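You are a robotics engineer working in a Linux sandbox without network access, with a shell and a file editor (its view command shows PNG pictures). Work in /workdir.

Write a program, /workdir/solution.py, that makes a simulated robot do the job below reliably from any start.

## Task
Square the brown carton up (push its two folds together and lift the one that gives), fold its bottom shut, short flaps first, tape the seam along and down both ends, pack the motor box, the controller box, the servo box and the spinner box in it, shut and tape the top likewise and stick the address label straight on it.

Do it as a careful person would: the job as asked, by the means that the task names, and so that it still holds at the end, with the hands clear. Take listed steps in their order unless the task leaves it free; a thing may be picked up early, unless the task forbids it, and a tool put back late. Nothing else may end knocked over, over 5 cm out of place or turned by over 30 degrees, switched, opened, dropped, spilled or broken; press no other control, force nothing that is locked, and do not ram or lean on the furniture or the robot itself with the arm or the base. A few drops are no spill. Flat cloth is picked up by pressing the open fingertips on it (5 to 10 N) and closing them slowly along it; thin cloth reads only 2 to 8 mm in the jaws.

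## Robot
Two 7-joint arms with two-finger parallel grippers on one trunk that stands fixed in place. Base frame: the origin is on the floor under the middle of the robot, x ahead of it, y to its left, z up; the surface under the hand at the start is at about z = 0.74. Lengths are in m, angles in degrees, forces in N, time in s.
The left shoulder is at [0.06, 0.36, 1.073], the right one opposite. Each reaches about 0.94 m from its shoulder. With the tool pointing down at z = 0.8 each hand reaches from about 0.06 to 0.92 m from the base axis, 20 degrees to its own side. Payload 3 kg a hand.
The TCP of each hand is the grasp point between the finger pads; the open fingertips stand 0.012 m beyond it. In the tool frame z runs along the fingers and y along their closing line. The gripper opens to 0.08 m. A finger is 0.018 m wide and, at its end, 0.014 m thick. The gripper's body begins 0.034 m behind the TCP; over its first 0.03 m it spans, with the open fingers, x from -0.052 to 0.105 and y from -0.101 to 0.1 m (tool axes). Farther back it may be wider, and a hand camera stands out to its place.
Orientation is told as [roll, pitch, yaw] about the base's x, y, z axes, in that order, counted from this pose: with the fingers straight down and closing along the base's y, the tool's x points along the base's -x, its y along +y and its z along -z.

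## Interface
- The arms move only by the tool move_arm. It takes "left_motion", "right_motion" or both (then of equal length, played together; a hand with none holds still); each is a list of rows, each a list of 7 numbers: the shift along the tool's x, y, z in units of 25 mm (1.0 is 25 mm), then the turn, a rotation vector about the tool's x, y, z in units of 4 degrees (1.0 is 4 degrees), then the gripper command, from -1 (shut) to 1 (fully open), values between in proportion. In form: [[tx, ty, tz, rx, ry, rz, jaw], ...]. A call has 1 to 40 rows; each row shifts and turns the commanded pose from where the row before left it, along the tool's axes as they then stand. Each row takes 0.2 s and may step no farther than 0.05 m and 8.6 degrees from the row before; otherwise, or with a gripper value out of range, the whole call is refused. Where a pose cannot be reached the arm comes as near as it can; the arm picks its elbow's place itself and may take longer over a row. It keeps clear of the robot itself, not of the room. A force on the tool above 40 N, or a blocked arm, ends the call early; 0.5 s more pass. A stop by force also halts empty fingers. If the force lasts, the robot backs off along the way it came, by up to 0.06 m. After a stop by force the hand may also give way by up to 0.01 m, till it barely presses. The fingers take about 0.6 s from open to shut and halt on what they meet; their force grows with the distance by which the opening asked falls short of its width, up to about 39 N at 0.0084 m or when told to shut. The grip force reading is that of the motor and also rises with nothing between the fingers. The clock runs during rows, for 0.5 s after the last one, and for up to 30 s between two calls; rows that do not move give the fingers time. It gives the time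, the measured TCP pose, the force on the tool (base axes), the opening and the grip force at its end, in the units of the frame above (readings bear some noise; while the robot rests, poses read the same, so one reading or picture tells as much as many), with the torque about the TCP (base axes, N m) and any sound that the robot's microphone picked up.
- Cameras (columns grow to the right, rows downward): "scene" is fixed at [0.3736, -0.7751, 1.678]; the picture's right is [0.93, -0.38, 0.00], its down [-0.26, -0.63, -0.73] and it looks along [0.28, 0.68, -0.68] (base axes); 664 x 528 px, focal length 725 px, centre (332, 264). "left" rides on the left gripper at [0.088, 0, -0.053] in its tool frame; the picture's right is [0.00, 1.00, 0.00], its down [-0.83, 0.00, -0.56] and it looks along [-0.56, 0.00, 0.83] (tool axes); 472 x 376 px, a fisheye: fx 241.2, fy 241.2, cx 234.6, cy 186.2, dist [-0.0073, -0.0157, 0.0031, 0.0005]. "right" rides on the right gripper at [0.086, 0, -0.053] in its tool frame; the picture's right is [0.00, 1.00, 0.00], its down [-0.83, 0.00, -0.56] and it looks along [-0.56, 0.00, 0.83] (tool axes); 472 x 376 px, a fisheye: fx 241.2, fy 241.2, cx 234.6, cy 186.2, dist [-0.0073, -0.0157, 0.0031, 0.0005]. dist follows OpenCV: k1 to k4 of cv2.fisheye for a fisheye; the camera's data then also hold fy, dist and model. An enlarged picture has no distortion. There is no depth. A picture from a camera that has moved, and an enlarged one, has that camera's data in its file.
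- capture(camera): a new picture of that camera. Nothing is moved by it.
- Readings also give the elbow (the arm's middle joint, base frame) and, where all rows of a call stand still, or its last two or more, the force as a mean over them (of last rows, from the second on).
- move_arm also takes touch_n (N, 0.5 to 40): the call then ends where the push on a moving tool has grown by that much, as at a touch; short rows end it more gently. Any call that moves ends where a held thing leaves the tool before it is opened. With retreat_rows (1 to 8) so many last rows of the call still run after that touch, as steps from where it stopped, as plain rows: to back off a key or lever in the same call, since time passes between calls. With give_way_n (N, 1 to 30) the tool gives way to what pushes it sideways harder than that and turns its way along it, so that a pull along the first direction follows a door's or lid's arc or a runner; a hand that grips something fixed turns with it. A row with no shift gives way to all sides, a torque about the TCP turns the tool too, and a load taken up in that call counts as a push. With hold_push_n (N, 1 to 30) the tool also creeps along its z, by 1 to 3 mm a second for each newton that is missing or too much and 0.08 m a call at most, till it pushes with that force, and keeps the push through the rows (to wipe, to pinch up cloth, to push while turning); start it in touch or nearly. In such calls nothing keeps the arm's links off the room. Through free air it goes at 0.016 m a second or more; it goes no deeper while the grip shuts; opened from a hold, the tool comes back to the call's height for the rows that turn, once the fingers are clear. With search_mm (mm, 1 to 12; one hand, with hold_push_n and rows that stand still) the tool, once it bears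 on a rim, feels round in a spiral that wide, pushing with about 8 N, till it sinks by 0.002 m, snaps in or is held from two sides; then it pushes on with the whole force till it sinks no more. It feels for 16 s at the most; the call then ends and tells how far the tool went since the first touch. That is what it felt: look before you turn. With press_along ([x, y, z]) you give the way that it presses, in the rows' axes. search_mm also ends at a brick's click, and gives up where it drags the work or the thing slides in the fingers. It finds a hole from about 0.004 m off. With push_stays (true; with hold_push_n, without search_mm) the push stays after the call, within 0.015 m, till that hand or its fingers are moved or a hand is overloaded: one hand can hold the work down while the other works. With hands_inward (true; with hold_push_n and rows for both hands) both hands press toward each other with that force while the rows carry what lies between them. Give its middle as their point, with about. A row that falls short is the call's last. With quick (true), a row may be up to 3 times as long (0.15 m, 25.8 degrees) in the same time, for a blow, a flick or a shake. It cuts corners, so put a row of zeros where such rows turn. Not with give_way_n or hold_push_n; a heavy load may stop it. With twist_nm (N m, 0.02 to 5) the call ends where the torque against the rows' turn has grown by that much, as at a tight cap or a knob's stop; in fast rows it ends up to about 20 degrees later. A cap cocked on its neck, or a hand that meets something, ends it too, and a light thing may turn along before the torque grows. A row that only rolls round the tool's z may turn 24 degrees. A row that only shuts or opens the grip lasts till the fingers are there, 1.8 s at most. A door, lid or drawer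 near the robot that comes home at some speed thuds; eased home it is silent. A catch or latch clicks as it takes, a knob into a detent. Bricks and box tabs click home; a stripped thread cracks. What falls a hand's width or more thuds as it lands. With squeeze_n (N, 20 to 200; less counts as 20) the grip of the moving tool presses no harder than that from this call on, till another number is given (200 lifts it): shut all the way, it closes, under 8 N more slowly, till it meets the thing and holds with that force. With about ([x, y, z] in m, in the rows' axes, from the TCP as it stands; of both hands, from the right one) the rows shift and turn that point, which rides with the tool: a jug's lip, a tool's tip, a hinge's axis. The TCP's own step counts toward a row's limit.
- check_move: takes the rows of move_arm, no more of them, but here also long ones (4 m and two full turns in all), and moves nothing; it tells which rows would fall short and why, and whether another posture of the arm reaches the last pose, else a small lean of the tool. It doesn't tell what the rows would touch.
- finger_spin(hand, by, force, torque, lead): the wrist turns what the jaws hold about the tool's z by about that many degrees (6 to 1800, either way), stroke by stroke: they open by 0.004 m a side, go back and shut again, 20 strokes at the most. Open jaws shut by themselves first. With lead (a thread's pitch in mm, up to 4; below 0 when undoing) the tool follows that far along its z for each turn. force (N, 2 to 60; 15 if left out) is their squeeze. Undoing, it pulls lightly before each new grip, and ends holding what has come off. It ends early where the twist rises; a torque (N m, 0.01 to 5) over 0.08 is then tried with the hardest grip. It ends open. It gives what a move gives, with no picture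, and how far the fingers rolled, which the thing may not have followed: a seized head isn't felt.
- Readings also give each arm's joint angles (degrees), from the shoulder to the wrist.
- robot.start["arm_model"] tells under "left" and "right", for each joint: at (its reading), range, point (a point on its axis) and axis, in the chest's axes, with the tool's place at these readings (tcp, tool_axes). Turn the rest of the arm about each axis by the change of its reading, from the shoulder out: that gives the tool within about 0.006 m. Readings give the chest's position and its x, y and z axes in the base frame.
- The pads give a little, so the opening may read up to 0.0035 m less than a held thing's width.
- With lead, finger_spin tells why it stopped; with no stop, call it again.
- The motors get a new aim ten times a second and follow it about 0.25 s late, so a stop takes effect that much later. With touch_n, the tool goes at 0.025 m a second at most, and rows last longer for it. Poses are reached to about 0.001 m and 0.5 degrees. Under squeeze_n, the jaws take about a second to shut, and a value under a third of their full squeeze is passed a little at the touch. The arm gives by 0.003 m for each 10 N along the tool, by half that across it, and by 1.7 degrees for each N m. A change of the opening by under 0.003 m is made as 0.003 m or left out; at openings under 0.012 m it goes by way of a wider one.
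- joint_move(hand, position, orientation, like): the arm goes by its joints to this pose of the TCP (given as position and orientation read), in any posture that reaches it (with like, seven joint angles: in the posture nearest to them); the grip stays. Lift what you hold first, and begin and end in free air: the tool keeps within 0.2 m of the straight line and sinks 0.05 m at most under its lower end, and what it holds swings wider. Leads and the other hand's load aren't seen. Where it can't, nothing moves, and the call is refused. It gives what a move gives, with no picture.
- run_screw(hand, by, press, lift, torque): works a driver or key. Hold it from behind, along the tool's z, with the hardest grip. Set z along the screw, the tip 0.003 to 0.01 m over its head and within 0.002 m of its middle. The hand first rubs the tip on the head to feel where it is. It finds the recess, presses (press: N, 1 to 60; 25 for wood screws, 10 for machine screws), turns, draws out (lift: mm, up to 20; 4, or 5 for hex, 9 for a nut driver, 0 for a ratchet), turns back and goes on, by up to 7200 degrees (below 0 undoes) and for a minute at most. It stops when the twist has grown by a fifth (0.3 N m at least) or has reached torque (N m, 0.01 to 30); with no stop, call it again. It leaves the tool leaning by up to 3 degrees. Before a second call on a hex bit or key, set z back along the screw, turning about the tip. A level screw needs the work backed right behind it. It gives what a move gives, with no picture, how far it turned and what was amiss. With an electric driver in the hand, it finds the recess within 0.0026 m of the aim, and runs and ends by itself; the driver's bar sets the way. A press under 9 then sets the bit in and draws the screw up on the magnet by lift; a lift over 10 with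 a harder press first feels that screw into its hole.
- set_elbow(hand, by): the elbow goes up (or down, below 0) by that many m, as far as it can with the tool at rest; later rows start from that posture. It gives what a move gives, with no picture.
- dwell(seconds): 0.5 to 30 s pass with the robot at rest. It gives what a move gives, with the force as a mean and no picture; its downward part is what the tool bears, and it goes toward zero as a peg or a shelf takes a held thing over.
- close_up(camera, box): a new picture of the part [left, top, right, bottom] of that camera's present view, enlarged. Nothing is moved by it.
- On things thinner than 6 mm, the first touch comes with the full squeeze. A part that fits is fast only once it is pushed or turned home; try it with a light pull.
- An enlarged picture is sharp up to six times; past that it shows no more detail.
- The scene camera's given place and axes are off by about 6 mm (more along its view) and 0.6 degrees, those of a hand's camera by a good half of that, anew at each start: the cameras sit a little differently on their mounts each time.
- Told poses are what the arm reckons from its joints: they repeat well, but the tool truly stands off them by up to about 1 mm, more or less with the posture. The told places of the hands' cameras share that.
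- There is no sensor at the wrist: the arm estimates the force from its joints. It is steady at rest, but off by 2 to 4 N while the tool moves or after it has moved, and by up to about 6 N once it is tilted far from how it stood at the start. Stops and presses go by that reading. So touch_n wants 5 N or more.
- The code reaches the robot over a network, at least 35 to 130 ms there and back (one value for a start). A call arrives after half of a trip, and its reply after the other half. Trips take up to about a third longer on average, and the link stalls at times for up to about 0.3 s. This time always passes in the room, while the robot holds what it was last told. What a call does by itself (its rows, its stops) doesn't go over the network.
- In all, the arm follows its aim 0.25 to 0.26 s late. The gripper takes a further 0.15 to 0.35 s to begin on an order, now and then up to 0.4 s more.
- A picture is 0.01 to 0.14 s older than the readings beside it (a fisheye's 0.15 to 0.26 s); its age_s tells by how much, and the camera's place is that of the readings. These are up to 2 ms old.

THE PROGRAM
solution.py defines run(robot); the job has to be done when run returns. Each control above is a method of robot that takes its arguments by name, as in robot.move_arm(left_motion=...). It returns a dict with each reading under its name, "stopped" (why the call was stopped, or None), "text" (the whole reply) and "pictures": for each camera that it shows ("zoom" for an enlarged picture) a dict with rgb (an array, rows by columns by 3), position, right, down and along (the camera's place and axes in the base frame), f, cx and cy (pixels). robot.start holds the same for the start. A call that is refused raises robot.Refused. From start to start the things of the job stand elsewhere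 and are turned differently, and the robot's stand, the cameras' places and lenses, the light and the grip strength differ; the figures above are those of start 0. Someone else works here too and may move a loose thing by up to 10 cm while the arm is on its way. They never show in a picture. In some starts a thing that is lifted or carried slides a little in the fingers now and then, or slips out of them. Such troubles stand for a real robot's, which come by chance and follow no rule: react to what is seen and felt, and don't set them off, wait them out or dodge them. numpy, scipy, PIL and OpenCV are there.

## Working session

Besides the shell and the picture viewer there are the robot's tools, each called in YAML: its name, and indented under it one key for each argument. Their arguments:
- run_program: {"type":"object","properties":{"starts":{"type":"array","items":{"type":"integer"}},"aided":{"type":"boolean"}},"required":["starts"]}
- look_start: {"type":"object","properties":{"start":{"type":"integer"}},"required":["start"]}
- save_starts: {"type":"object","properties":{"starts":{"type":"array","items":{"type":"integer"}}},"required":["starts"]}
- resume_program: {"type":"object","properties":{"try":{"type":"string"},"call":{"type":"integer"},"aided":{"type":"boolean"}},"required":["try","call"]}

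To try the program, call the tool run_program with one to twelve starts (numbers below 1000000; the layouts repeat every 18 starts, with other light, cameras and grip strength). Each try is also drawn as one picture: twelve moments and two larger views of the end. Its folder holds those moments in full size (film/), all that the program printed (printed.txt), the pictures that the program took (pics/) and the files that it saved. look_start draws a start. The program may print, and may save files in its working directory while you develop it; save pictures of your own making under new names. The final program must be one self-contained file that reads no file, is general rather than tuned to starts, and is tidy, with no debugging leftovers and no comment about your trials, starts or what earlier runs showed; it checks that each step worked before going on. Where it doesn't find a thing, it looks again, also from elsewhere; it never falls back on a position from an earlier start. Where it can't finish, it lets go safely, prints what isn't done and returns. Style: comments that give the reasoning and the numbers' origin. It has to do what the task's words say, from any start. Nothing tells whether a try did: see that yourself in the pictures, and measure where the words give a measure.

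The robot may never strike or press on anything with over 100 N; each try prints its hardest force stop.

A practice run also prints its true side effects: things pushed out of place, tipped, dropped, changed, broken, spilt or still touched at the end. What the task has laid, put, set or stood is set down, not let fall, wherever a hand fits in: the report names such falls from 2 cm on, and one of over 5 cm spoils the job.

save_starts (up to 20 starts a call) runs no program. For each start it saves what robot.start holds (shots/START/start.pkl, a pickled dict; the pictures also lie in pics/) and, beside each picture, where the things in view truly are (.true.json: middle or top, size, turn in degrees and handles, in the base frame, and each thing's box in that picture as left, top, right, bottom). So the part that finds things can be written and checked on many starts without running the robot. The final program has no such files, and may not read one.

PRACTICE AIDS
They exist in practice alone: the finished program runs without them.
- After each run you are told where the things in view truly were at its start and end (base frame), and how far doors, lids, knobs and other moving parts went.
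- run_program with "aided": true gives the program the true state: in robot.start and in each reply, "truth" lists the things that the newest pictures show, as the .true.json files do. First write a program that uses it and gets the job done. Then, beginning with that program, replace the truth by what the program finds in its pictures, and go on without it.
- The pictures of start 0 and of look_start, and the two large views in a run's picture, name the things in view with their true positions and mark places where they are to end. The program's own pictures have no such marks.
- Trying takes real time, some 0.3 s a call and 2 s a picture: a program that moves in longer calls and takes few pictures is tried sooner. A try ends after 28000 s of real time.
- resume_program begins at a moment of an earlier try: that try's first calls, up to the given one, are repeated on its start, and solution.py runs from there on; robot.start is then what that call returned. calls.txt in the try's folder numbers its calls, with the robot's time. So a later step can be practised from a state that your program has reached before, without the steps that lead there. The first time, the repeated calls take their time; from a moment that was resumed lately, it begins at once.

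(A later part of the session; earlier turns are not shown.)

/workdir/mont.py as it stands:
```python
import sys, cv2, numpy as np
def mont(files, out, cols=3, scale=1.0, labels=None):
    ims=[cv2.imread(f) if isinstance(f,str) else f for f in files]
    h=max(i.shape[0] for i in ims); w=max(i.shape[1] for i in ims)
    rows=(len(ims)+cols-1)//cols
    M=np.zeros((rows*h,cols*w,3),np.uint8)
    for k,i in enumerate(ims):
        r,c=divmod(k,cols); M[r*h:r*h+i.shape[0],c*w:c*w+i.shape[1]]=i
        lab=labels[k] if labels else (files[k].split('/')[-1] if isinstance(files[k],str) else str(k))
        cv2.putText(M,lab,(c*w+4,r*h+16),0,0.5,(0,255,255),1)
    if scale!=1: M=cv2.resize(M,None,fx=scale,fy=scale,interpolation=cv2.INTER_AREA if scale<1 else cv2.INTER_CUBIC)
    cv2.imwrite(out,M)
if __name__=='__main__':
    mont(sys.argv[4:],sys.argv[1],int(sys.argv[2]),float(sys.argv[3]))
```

View /workdir/v/a.png

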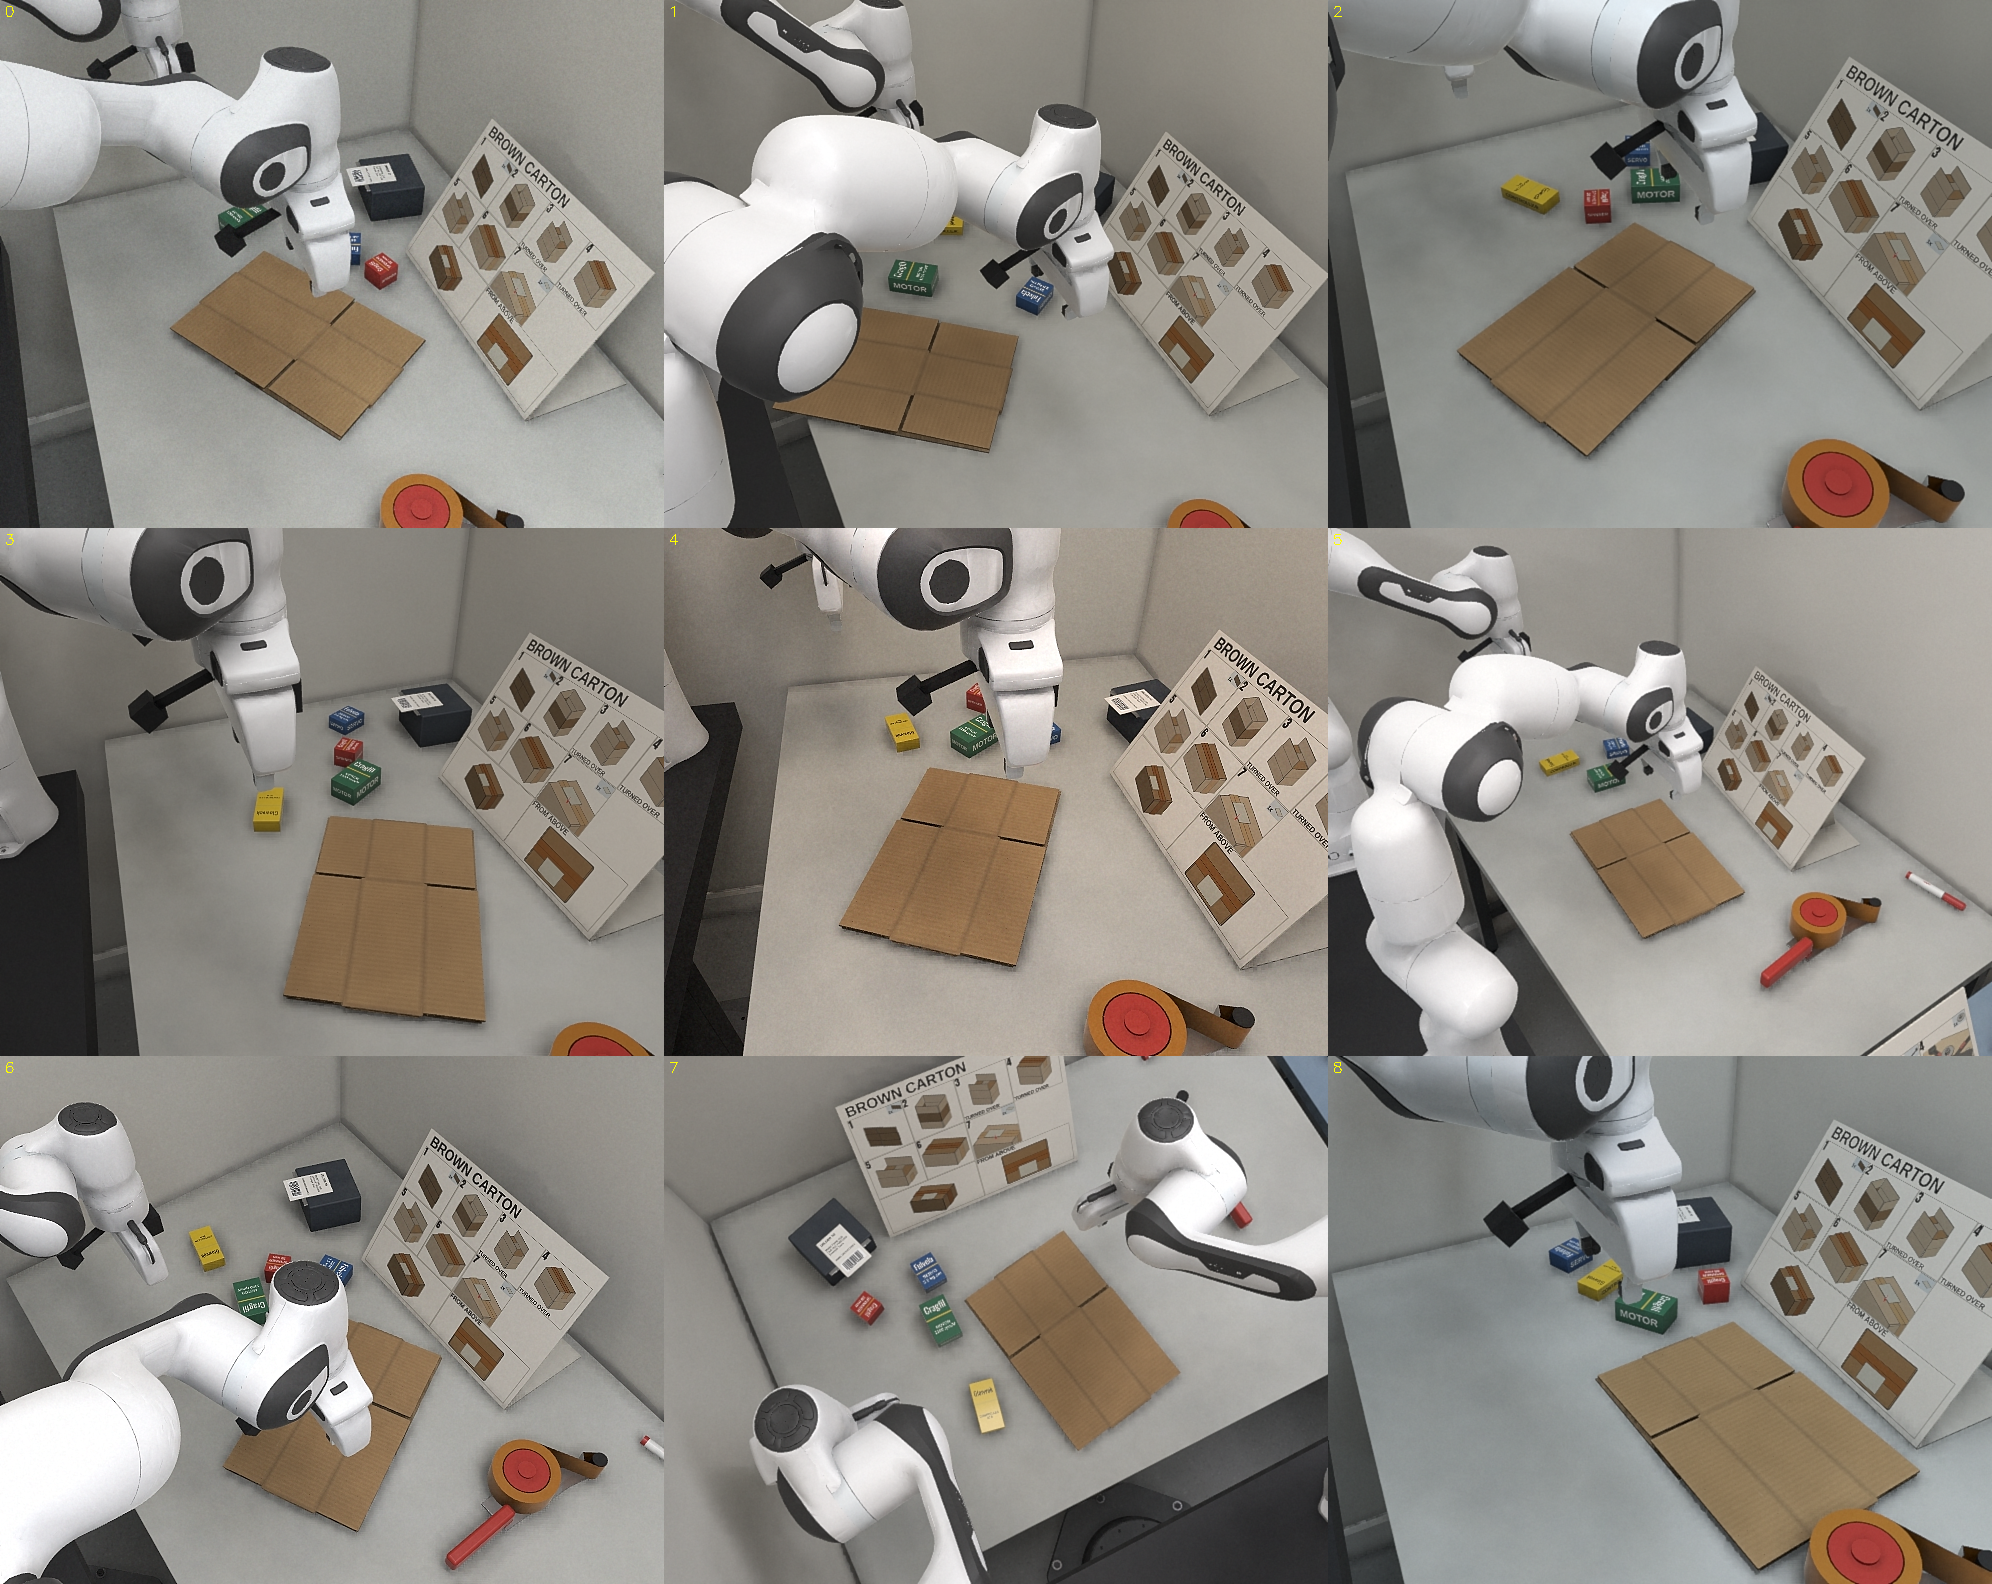

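View /workdir/v/b.png

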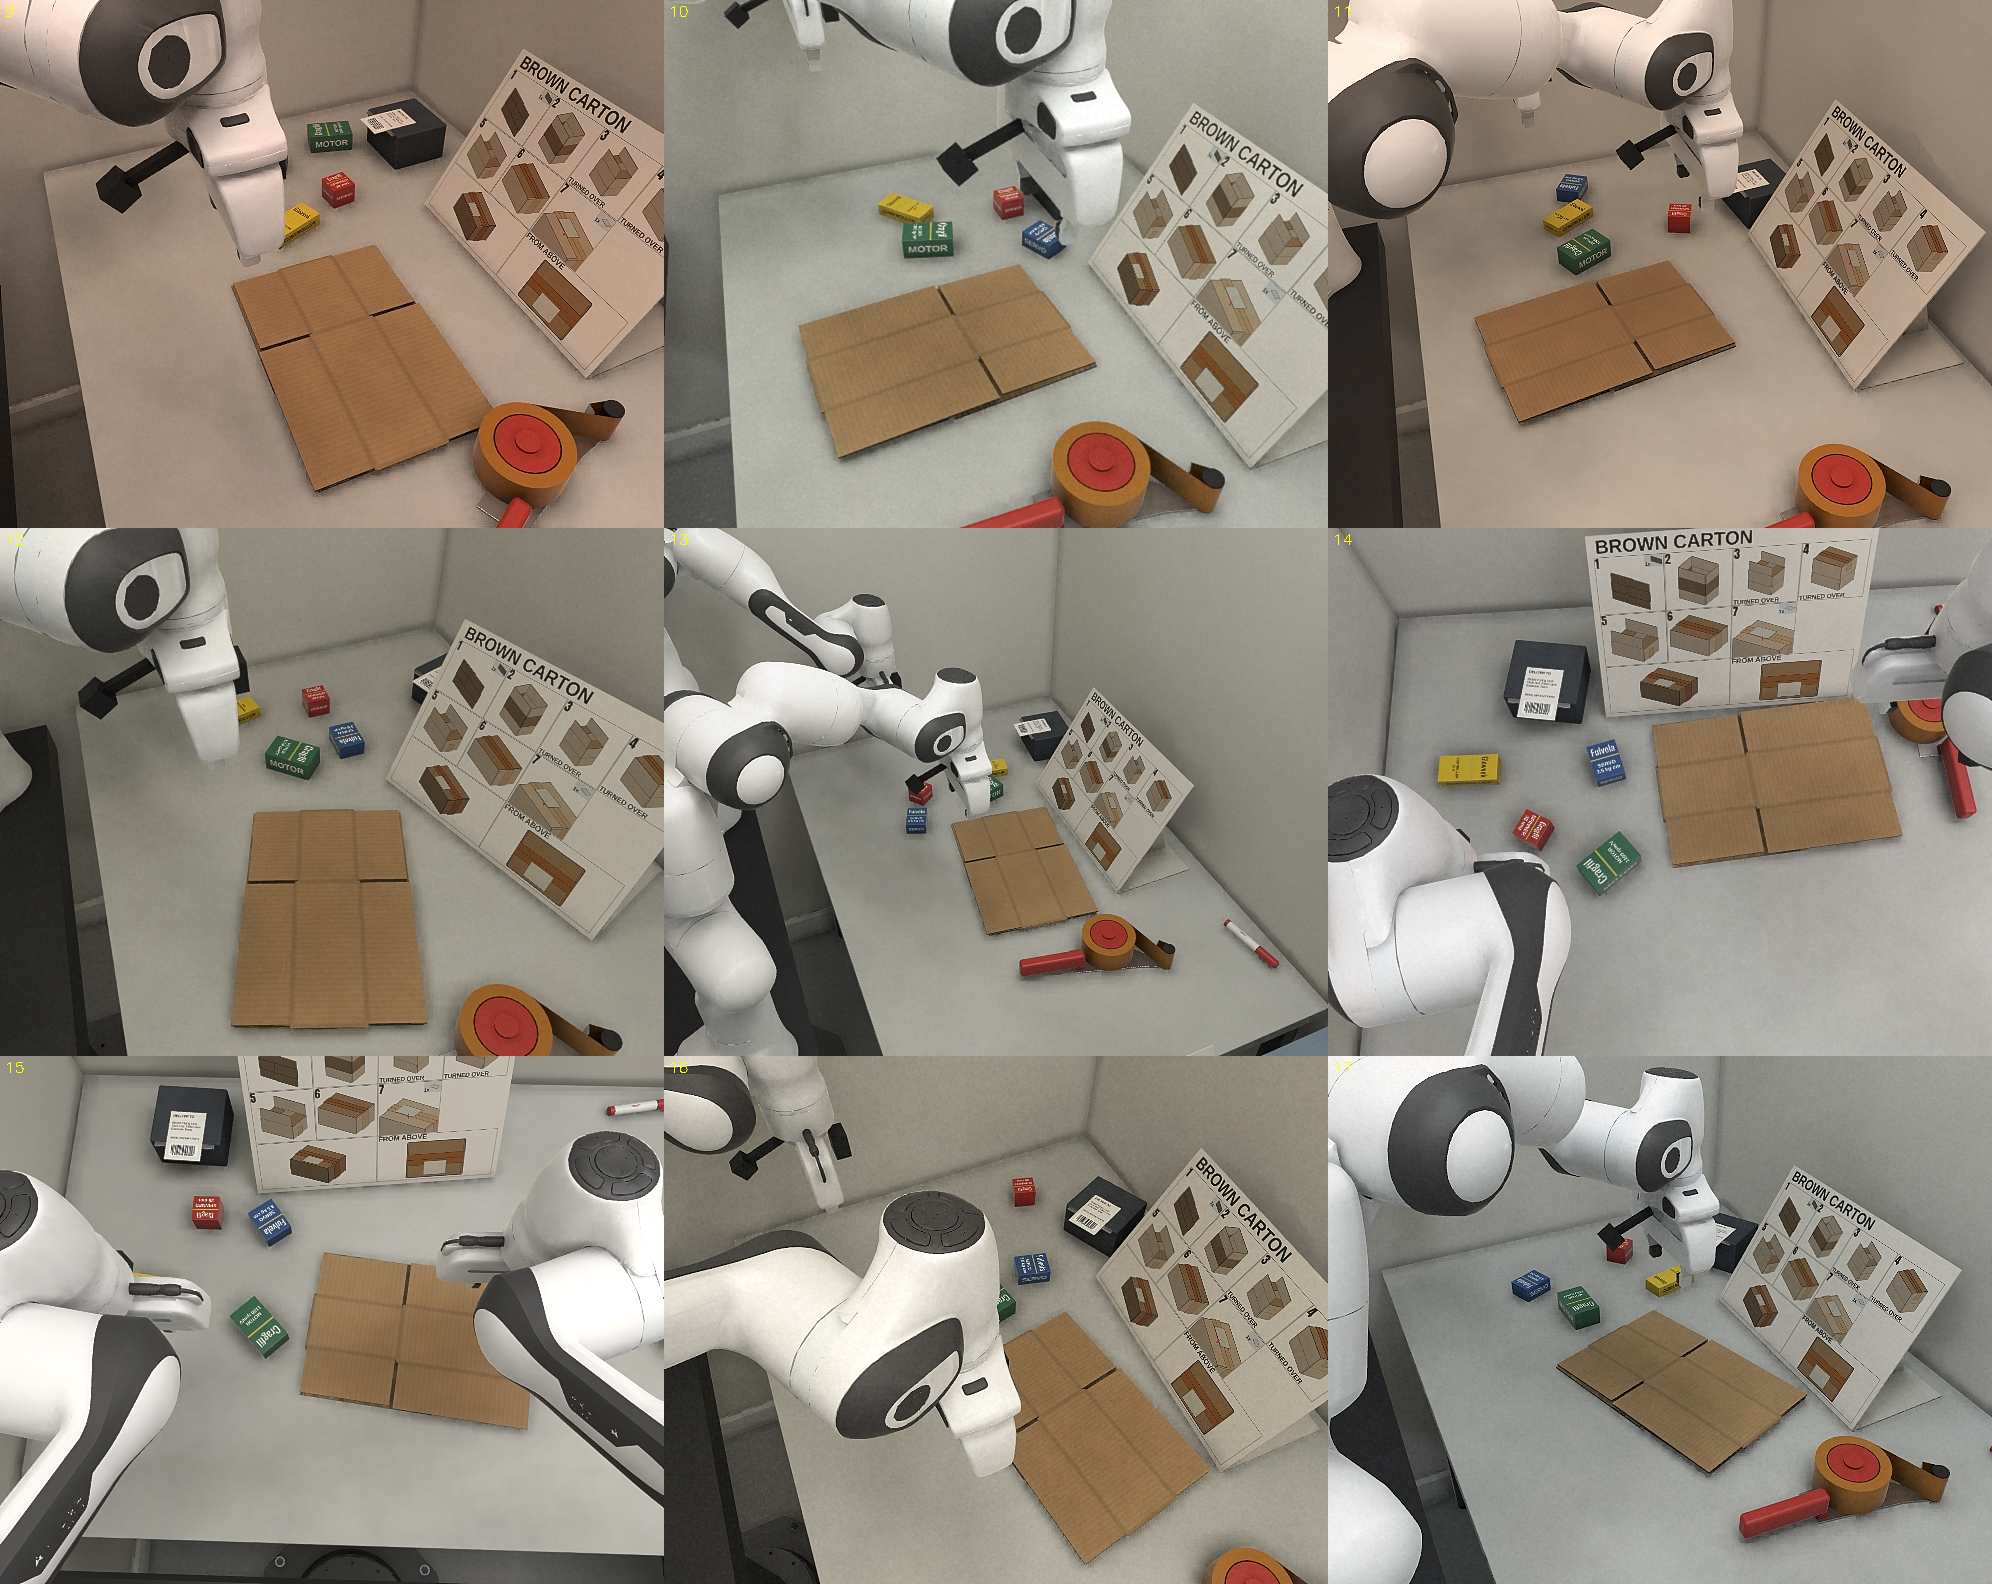

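```bash
cd /workdir; cat > solution.py <<'E'
import numpy as np, json
from scipy.spatial.transform import Rotation as Rot
R0=np.diag([-1.,1,-1])
def ori(rpy): return Rot.from_euler('xyz',rpy,degrees=True).as_matrix()@R0
def rows_to(p,R,p1,R1,jaw,v=0.045,w=8):
    rv=Rot.from_matrix(R.T@R1).as_rotvec()
    n=int(max(1,np.ceil(np.linalg.norm(p1-p)/v),np.ceil(np.degrees(np.linalg.norm(rv))/w)))
    out=[]
    for i in range(n):
        Ri=R@Rot.from_rotvec(rv*i/n).as_matrix()
        out.append(list(Ri.T@(p1-p)/n/0.025)+list(np.degrees(rv)/n/4)+[jaw])
    return [[float(x) for x in r] for r in out]
def run(robot):
    s=robot.start
    def go(h,p1,rpy,jaw=1):
        nonlocal s
        r=rows_to(np.array(s[h+'_position']),ori(s[h+'_orientation']),np.array(p1),ori(rpy),jaw)
        s=robot.move_arm(**{h+'_motion':r})
        print(s['text'], list(s['pictures']))
    print([x for x in dir(robot) if not x.startswith('_')])
    r=robot.close_up(camera='scene',box=[250,0,570,200]); print(r['text']); print({k:(v if k!='rgb' else v.shape) for k,v in r['pictures']['zoom'].items()})
    robot.close_up(camera='scene',box=[260,0,420,110])
    robot.close_up(camera='scene',box=[400,0,560,110])
    robot.close_up(camera='scene',box=[260,80,420,195])
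    robot.close_up(camera='scene',box=[390,80,550,195])
    robot.close_up(camera='scene',box=[170,95,290,205])
    go('right',[0.72,-0.28,0.92],[0,0,0])
    robot.close_up(camera='right',box=[100,30,370,300])
    go('right',[0.72,-0.38,0.87],[35,0,0])
    robot.close_up(camera='right',box=[100,30,370,300])
    go('right',[0.72,-0.28,0.95],[0,0,0])
    go('right',[0.72,-0.18,0.87],[-35,0,0])
    robot.close_up(camera='right',box=[100,30,370,300])
    go('right',[0.72,-0.28,0.95],[0,0,0])
    go('left',[0.72,0.37,0.90],[0,0,0])
    robot.close_up(camera='left',box=[150,100,320,270])
    go('left',[0.68,0.37,0.84],[0,-50,0])
    robot.close_up(camera='left',box=[120,60,350,290])
    robot.capture(camera='scene')
E
```

```text
(no output)
```

run_program:
  starts: [14]
  aided: true

```text
start 14: the program ran to its end; ended at 17 s after 19 calls; force stops 0; side effects: none; picture: runs/003_start14/film.png
truly, at the start (base frame, m): brown carton middle [0.672, 0.077, 0.742], turned -86.0 degrees; motor box middle [0.55, 0.272, 0.759], turned 37.0 degrees; brown carton inside top [0.63, 0.074, 0.818], turned -86.0 degrees; controller box middle [0.723, 0.495, 0.752], turned 178.0 degrees; servo box middle [0.719, 0.271, 0.755], turned -77.0 degrees; spinner box middle [0.611, 0.389, 0.76], turned 150.0 degrees; address label middle [0.822, 0.368, 0.815], turned -100.0 degrees; brown carton back bottom flap middle [0.596, -0.078, 0.751], turned to 0.0 degrees (shut 90.0, open 0.0); brown carton back wall middle [0.682, -0.072, 0.751], turned to 178.0 degrees (shut 90.0, open 0.0); brown carton back top flap middle [0.768, -0.067, 0.751], turned to 0.0 degrees (shut 90.0, open 0.0); red tape gun middle [0.738, -0.27, 0.769], turned 0.0 degrees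; brown carton front bottom flap middle [0.586, 0.071, 0.742], turned to 0.0 degrees (shut 90.0, open 0.0); brown carton left bottom flap middle [0.587, 0.106, 0.748], turned to 0.0 degrees (shut 90.0, open 0.0); brown carton left wall middle [0.669, 0.112, 0.748], turned to 2.0 degrees (shut 90.0, open 0.0); leaflet middle [0.907, 0.061, 0.873], turned -89.0 degrees; brown carton front top flap middle [0.758, 0.083, 0.742], turned to 0.0 degrees (shut 90.0, open 0.0)
truly, at the end (base frame, m): brown carton middle [0.672, 0.077, 0.742], turned -86.0 degrees; motor box middle [0.55, 0.272, 0.759], turned 37.0 degrees; brown carton inside top [0.63, 0.074, 0.818], turned -86.0 degrees; controller box middle [0.723, 0.495, 0.752], turned 178.0 degrees; servo box middle [0.719, 0.271, 0.755], turned -77.0 degrees; spinner box middle [0.611, 0.389, 0.76], turned 150.0 degrees; address label middle [0.822, 0.368, 0.815], turned -100.0 degrees; red tape gun middle [0.738, -0.27, 0.769], turned 0.0 degrees; label feeder middle [0.86, 0.361, 0.777], turned -100.0 degrees; brown carton right wall middle [0.685, -0.108, 0.744], turned to 2.0 degrees (shut 90.0, open 0.0); brown carton left wall middle [0.669, 0.112, 0.748], turned to 2.0 degrees (shut 90.0, open 0.0); brown carton right top flap middle [0.767, -0.102, 0.744], turned to -0.0 degrees (shut 90.0, open 0.0); brown carton left top flap middle [0.752, 0.118, 0.748], turned to 0.0 degrees (shut 90.0, open 0.0); brown carton back wall middle [0.682, -0.072, 0.751], turned to 178.0 degrees (shut 90.0, open 0.0); brown carton right bottom flap middle [0.602, -0.113, 0.744], turned to -0.0 degrees (shut 90.0, open 0.0); brown carton back top flap middle [0.768, -0.067, 0.751], turned to 0.0 degrees (shut 90.0, open 0.0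)
truly, parts that move: brown carton back bottom flap turns from 90 (shut) to 0 (open) degrees: 0 at the start, 0 to 0 on the way, 0 at the end; brown carton back wall turns from 90 (shut) to 0 (open) degrees: 178 at the start, 178 to 178 on the way, 178 at the end; brown carton back top flap turns from 90 (shut) to 0 (open) degrees: 0 at the start, 0 to 0 on the way, 0 at the end; brown carton front bottom flap turns from 90 (shut) to 0 (open) degrees: 0 at the start, 0 to 0 on the way, 0 at the end; brown carton left bottom flap turns from 90 (shut) to 0 (open) degrees: 0 at the start, 0 to 0 on the way, 0 at the end; brown carton left wall turns from 90 (shut) to 0 (open) degrees: 2 at the start, 2 to 2 on the way, 2 at the end; brown carton front top flap turns from 90 (shut) to 0 (open) degrees: 0 at the start, 0 to 0 on the way, 0 at the end; brown carton right wall turns from 90 (shut) to 0 (open) degrees: 2 at the start, 2 to 2 on the way, 2 at the end
t the tool's z of: [120.0, -250.0]
chest position: [0.0002, 0.0002, 1.0728]
chest axes: [[1.0, 0.0002, -0.0001], [-0.0002, 1.0, -0.0001], [0.0001, 0.0001, 1.0]] []
time_s: 10.7
left_position: [0.4557, 0.4139, 1.0207]
left_orientation: [0.0, 0.0, 0.0]
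left_wrist_force: [0.0, -0.2, 0.0]
left_torque: [0.13, 0.13, 0.06]
left_gripper_width: 0.08
left_grasp_force: 0.1
left_joint angles: [-10.4, -22.2, 2.7, 149.8, 1.2, 52.4, -8.8]
left_elbow: [0.0181, 0.3479, 1.3972]
right_position: [0.721, -0.2784, 0.9509]
right_orientation: [-0.3, 0.3, 0.2]
right_wrist_force: [0.9, -1.3, 0.4]
right_torque: [0.18, -0.06, 0.06]
right_gripper_width: 0.08
right_grasp_force: 0.1
right_joint angles: [6.8, 27.5, 0.4, 98.2, -0.5, 54.7, 7.2]
right_elbow: [0.2779, -0.334, 1.315]
right joints allow a turn about the tool's z of: [120.0, -240.0]
chest position: [0.0001, -0.0, 1.0728]
chest axes: [[1.0, 0.0, 0.0], [0.0, 1.0, 0.0], [0.0, 0.0, 1.0]] []
time_s: 12.7
left_position: [0.7203, 0.3692, 0.8999]
left_orientation: [0.0, 0.2, -0.1]
left_wrist_force: [0.8, -0.4, 1.5]
left_torque: [0.15, 0.06, 0.02]
left_gripper_width: 0.08
left_grasp_force: 0.0
left_joint angles: [-5.4, 30.9, 5.1, 101.1, -3.5, 48.4, 1.3]
left_elbow: [0.292, 0.3747, 1.302]
right_position: [0.7208, -0.2787, 0.9511]
right_orientation: [-0.3, 0.3, 0.2]
right_wrist_force: [0.5, -2.9, 1.8]
right_torque: [0.48, 0.08, 0.04]
right_gripper_width: 0.08
right_grasp_force: 0.0
right_joint angles: [6.8, 27.5, 0.4, 98.2, -0.5, 54.6, 7.2]
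right_elbow: [0.2771, -0.334, 1.3152]
left joints allow a turn about the tool's z of: [240.0, -150.0]
chest position: [-0.0001, -0.0001, 1.0728]
chest axes: [[1.0, -0.0001, 0.0002], [0.0001, 1.0, 0.0001], [-0.0002, -0.0001, 1.0]] []
time_s: 16.5
left_position: [0.6805, 0.3706, 0.8405]
left_orientation: [0.4, -50.0, -0.2]
left_wrist_force: [0.5, -0.2, 0.4]
left_torque: [0.15, 0.03, 0.13]
left_gripper_width: 0.08
left_grasp_force: 0.1
left_joint angles: [64.1, 56.6, -60.6, 121.7, 146.7, 31.5, -103.4]
left_elbow: [0.25, 0.1339, 1.2129]
right_position: [0.7209, -0.2785, 0.9508]
right_orientation: [-0.3, 0.3, 0.2]
right_wrist_force: [0.5, -3.0, 0.2]
right_torque: [0.45, 0.03, 0.08]
right_gripper_width: 0.08
right_grasp_force: 0.2
right_joint angles: [6.7, 27.5, 0.4, 98.2, -0.5, 54.7, 7.2]
right_elbow: [0.278, -0.3339, 1.3152]
left joints allow a turn about the tool's z of: [140.0, -270.0]
chest position: [-0.0, 0.0001, 1.0728]
chest axes: [[1.0, 0.0, 0.0001], [0.0, 1.0, -0.0001], [-0.0001, 0.0001, 1.0]] []
```

```bash
cd /workdir/runs/003_start14; ls . pics film; cat calls.txt; head -60 printed.txt | cut -c1-600; cd /workdir; python3 mont.py v/a.png 2 1 $(ls runs/003_start14/pics/*zoom*.png | sed -n 2,5p); python3 mont.py v/b.png 3 1 $(ls runs/003_start14/pics/*zoom*.png | sed -n '6,11p')
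```

```text
.:
calls.txt
film
film.png
pics
printed.txt
solution.py

film:
00_0s.png
01_0s.png
02_6s.png
03_6s.png
04_6s.png
05_13s.png
06_13s.png
07_17s.png
08_17s.png
09_17s.png
10_17s.png
11_17s.png

pics:
000_left.json
000_left.png
000_right.json
000_right.png
000_scene.json
000_scene.png
001_zoom.json
001_zoom.png
002_zoom.json
002_zoom.png
003_zoom.json
003_zoom.png
004_zoom.json
004_zoom.png
005_zoom.json
005_zoom.png
006_zoom.json
006_zoom.png
008_zoom.json
008_zoom.png
010_zoom.json
010_zoom.png
014_zoom.json
014_zoom.png
018_zoom.json
018_zoom.png
020_zoom.json
020_zoom.png
021_scene.json
021_scene.png
1 0.1 s close_up
2 0.2 s close_up
3 0.3 s close_up
4 0.4 s close_up
5 0.5 s close_up
6 0.6 s close_up
7 2.3 s move_arm
8 2.4 s close_up
9 4.0 s move_arm
10 4.1 s close_up
11 6.4 s move_arm
12 8.2 s move_arm
13 8.2 s close_up
14 10.7 s move_arm
15 12.7 s move_arm
16 12.8 s close_up
17 16.5 s move_arm
18 16.6 s close_up
19 16.7 s capture
['Refused', 'start']
2.07 times; it has an f, cx and cy of its own
{'position': array([0.305 , 0.2096, 1.7318]), 'right': array([-0.0726, -0.9974,  0.    ]), 'down': array([-0.9321,  0.0678, -0.3557]), 'along': array([ 0.3547, -0.0258, -0.9346]), 'f': 1341.8, 'cx': 170.1, 'cy': 547.8, 'age_s': 0.091, 'rgb': (528, 664, 3)}
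time_s: 2.3
left_position: [0.4555, 0.414, 1.0209]
left_orientation: [0.0, 0.0, 0.0]
left_wrist_force: [-0.3, 0.4, -0.4]
left_torque: [-0.08, 0.01, 0.04]
left_gripper_width: 0.08
left_grasp_force: 0.0
left_joint angles: [-10.5, -22.2, 2.7, 149.8, 1.2, 52.4, -8.8]
left_elbow: [0.0181, 0.3479, 1.3972]
right_position: [0.7202, -0.2794, 0.9211]
right_orientation: [0.1, 0.0, 0.0]
right_wrist_force: [-0.1, -3.0, 1.7]
right_torque: [0.5, 0.01, -0.03]
right_gripper_width: 0.08
right_grasp_force: 0.0
right_joint angles: [7.8, 29.6, -1.0, 99.7, 0.8, 50.7, 6.4]
right_elbow: [0.2861, -0.3308, 1.3071]
right joints allow a turn about the tool's z of: [140.0, -240.0]
chest position: [-0.0002, 0.0002, 1.0728]
chest axes: [[1.0, 0.0, 0.0003], [0.0, 1.0, -0.0002], [-0.0003, 0.0002, 1.0]] []
time_s: 4.0
left_position: [0.4557, 0.4141, 1.0207]
left_orientation: [0.0, 0.0, 0.0]
left_wrist_force: [-0.2, -0.3, -0.7]
left_torque: [0.03, 0.08, 0.02]
left_gripper_width: 0.08
left_grasp_force: 0.1
left_joint angles: [-10.4, -22.2, 2.7, 149.8, 1.3, 52.4, -8.8]
left_elbow: [0.0181, 0.3479, 1.3972]
right_position: [0.7205, -0.3798, 0.871]
right_orientation: [34.9, -0.3, 0.0]
right_wrist_force: [0.8, -0.8, 0.4]
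right_torque: [0.15, 0.18, 0.0]
right_gripper_width: 0.08
right_grasp_force: 0.0
right_joint angles: [-19.8, 38.4, 12.4, 96.2, 32.6, 56.8, -30.5]
right_elbow: [0.3099, -0.4309, 1.271]
right joints allow a turn about the tool's z of: [160.0, -220.0]
chest position: [-0.0001, 0.0003, 1.0728]
chest axes: [[1.0, 0.0, 0.0002], [0.0, 1.0, -0.0003], [-0.0002, 0.0003, 1.0]] []
time_s: 6.4
left_position: [0.4557, 0.414, 1.0209]
left_orientation: [0.0, 0.0, 0.0]
left_wrist_force: [0.0, 0.1, -1.6]
left_torque: [0.09, 0.06, -0.05]
left_gripper_width: 0.08
left_grasp_force: 0.0
left_joint angles: [-10.5, -22.2, 2.7, 149.8, 1.2, 52.4, -8.8]
left_elbow: [0.0181, 0.3479, 1.3972]
right_position: [0.7198, -0.2812, 0.9478]
right_orientation: [0.0, 0.4, 0.1]
right_wrist_force: [0.5, -2.9, 0.4]
right_torque: [0.31, -0.06, 0.06]
right_gripper_width: 0.08
right_grasp_force: 0.0
right_joint angles: [6.8, 27.5, 0.0, 98.6, 0.0, 54.3, 6.7]
right_elbow: [0.278, -0.3339, 1.3152]
```

View /workdir/v/a.png

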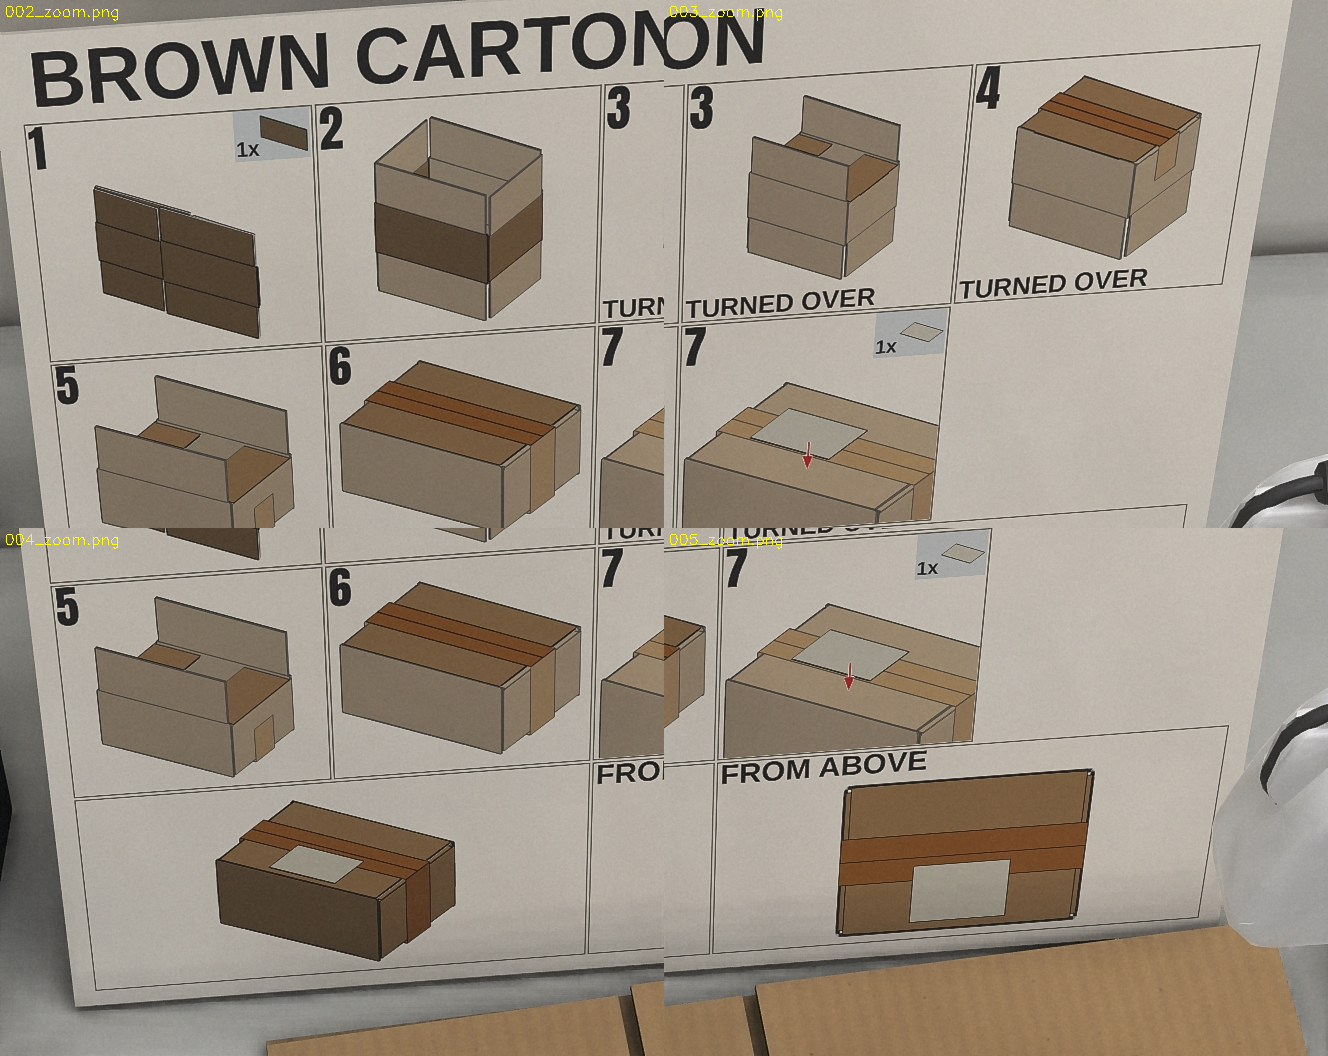

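View /workdir/v/b.png

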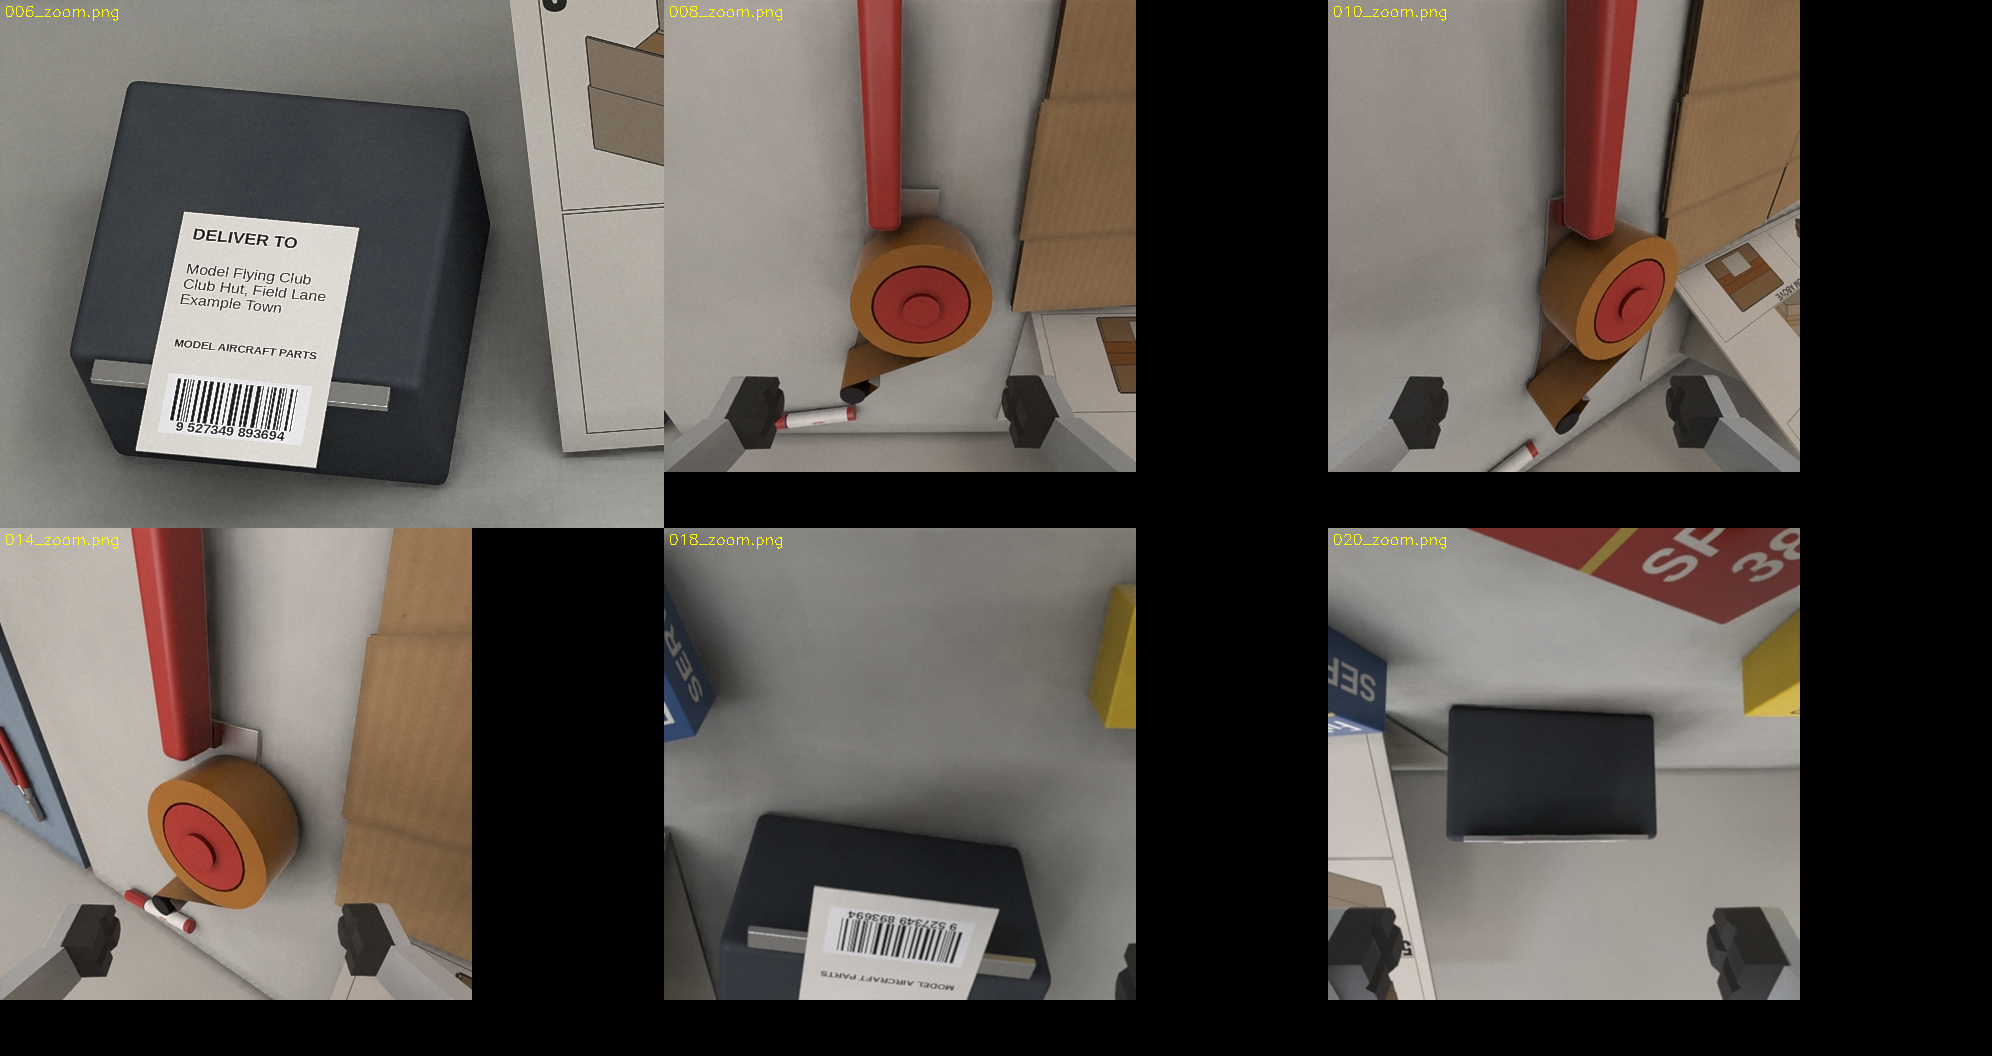

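```bash
cd /workdir; cat > lib0.py <<'E'
import numpy as np, json, cv2
from scipy.spatial.transform import Rotation as Rot
np.set_printoptions(precision=4,suppress=True,linewidth=200)
R0=np.diag([-1.,1,-1])
def A(*a): return np.array(a[0] if len(a)==1 else a,float)
def unit(v): v=A(v); return v/np.linalg.norm(v)
def rot(axis,deg): return Rot.from_rotvec(unit(axis)*np.radians(deg)).as_matrix()
X,Y,Z=np.eye(3)
def ori(*rpy): return Rot.from_euler('xyz',A(*rpy),degrees=True).as_matrix()@R0
def rpy(R): return Rot.from_matrix(R@R0).as_euler('xyz',degrees=True)
def frame(z,x):
    z=unit(z); x=unit(A(x)-z*(z@A(x))); return np.column_stack([x,np.cross(z,x),z])
def ang(Ra,Rb): return np.degrees(Rot.from_matrix(Ra.T@Rb).magnitude())
def slerp(Ra,Rb,t): return Ra@Rot.from_rotvec(Rot.from_matrix(Ra.T@Rb).as_rotvec()*t).as_matrix()
class Bot:
    def __init__(s,robot):
        s.r=robot; s.s=robot.start; s.n=0
        s.jaw={h:float(np.clip(s.s[h+'_gripper_width'],0,0.08)) for h in('left','right')}
        for h in s.jaw:
            if s.s[h+'_grasp_force']>8: s.jaw[h]=0.
        s.cmd={h:s.pose(h) for h in s.jaw}
        s.truth={t['name']:t for t in s.s.get('truth',[])}
        s.verbose=True
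    def pose(s,h): return A(s.s[h+'_position']),ori(s.s[h+'_orientation'])
    def force(s,h): return A(s.s[h+'_wrist_force'])
    def take(s,r):
        s.n+=1
        if 'left_position' in r: s.s=r
        if 'truth' in r: s.truth={t['name']:t for t in r['truth']}
        return r
    def dense(s,h,way,v,w):
        p,R=s.cmd[h]; j=s.jaw[h]; out=[]
        for q in way:
            p1=p if q[0] is None else A(q[0]); R1=R if len(q)<2 or q[1] is None else q[1]; j1=j if len(q)<3 or q[2] is None else q[2]
            out.append((p1,R1,j1,int(max(1,np.ceil(np.linalg.norm(p1-p)/v-1e-6),np.ceil(ang(R,R1)/w-1e-6)))))
            p,R,j=p1,R1,j1
        return out
    def move(s,left=None,right=None,v=0.04,w=8,tag='',**kw):
        ways={h:s.dense(h,x,v,w) for h,x in(('left',left),('right',right)) if x}
        m=max(len(x) for x in ways.values())
        for x in ways.values():
            while len(x)<m: x.append(x[-1][:3]+(1,))
        ns=[max(x[i][3] for x in ways.values()) for i in range(m)]
        seq={}
        for h,x in ways.items():
            p,R=s.cmd[h]; seq[h]=[]
            for (p1,R1,j,_),n in zip(x,ns):
                seq[h]+=[(p+(p1-p)*k/n,slerp(R,R1,k/n),j) for k in range(1,n+1)]
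                p,R=p1,R1
        for a in range(0,sum(ns),40):
            args={}
            for h,x in seq.items():
                p,R=s.cmd[h]; rows=[]
                for p1,R1,j in x[a:a+40]:
                    rows.append([float(c) for c in(*(R.T@(p1-p)/0.025),*(Rot.from_matrix(R.T@R1).as_rotvec(degrees=True)/4),np.clip(j/0.04-1,-1,1))])
                    p,R=p1,R1
                args[h+'_motion']=rows; s.cmd[h]=(p,R); s.jaw[h]=j
            r=s.take(s.r.move_arm(**args,**kw))
            if s.verbose: s.show(tag,list(seq))
            if r['stopped'] or 'hold_push_n' in kw or 'give_way_n' in kw:
                for h in seq: s.cmd[h]=s.pose(h)
            if r['stopped']: break
        return r
    def go(s,h,p=None,R=None,jaw=None,**kw): return s.move(**{h:[(p,R,jaw)]},**kw)
    def show(s,tag,hs=('left','right')):
        r=s.s; t=f"[{s.n}] {r['time_s']:.1f} {tag}"
        for h in hs:
            p,R=s.pose(h)
            t+=f" | {h[0].upper()} p{p} e{np.round((p-s.cmd[h][0])*1000,1)} {ang(R,s.cmd[h][1]):.1f}d F{s.force(h)} w{r[h+'_gripper_width']*1000:.1f}/{r[h+'_grasp_force']}"
        extra=[l for l in r['text'].split('\n') if not l.startswith(('time_s','left_','right_','chest','left joints allow','right joints allow'))]
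        print(t,r['stopped'] or '',*extra)
    def cap(s,c='scene'): return s.take(s.r.capture(camera=c))['pictures'][c]
    def zoom(s,c,box): return s.take(s.r.close_up(camera=c,box=[int(x) for x in box]))['pictures']['zoom']
    def dwell(s,t): r=s.take(s.r.dwell(seconds=t)); s.show('dwell'); return r
    def angles(s):
        print('     ',{n[13:]:t['now'] for n,t in s.truth.items() if 'now' in t},[(t['centre'],t['yaw'],t['tilt']) for n,t in s.truth.items() if n=='brown carton'])
def campose(c,look,x):
    "tool pose that puts the hand camera at c looking along look, picture-up toward x"
    Rc=frame(look,x)@frame([-0.56,0,0.83],[0.83,0,0.56]).T
    return A(c)-Rc@A(0.087,0,-0.053),Rc
E
cat > mk.sh <<'E'
#!/bin/bash
cat /workdir/lib0.py - > /workdir/solution.py
E
chmod +x mk.sh
./mk.sh <<'E'
def run(robot):
    b=Bot(robot)
    print(b.truth.keys())
    g=A(0.738,-0.27,0.769)
    b.go('right',*campose(g+[0,0,0.33],-Z,-X)); b.zoom('right',[105,56,365,316])
    n=A(0.875,-0.315,0.769)
    b.go('right',*campose(n+[0,0,0.20],-Z,-X)); b.zoom('right',[175,126,295,246])
    b.go('right',*campose(n+[0,-0.12,0.15],[0,.12,-.15],-X)); b.zoom('right',[175,126,295,246])
    b.go('right',*campose(n+[0,-0.17,0.09],[0,.17,-.09],-X)); b.zoom('right',[155,106,315,266])
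    b.go('right',[0.5,-0.4,0.9],ori(0,0,0),0)
    b.go('right',[0.5,-0.4,0.77])
    print(b.go('right',[0.5,-0.4,0.745],touch_n=6)['text'])
    b.go('right'); b.go('right')
    b.go('right',b.cmd['right'][0]-[0,0,0.004],v=0.002)
    for i in range(3): b.move(right=[(None,)]*3)
    b.dwell(1)
    b.go('right',b.cmd['right'][0]+[0,0,0.03])
    b.move(right=[(None,)]*3)
    print(robot.check_move(right_motion=[[0,0,-4,0,0,0,1],[-20,0,0,0,0,0,1]]))
    b.angles()
E
```

```text
(no output)
```

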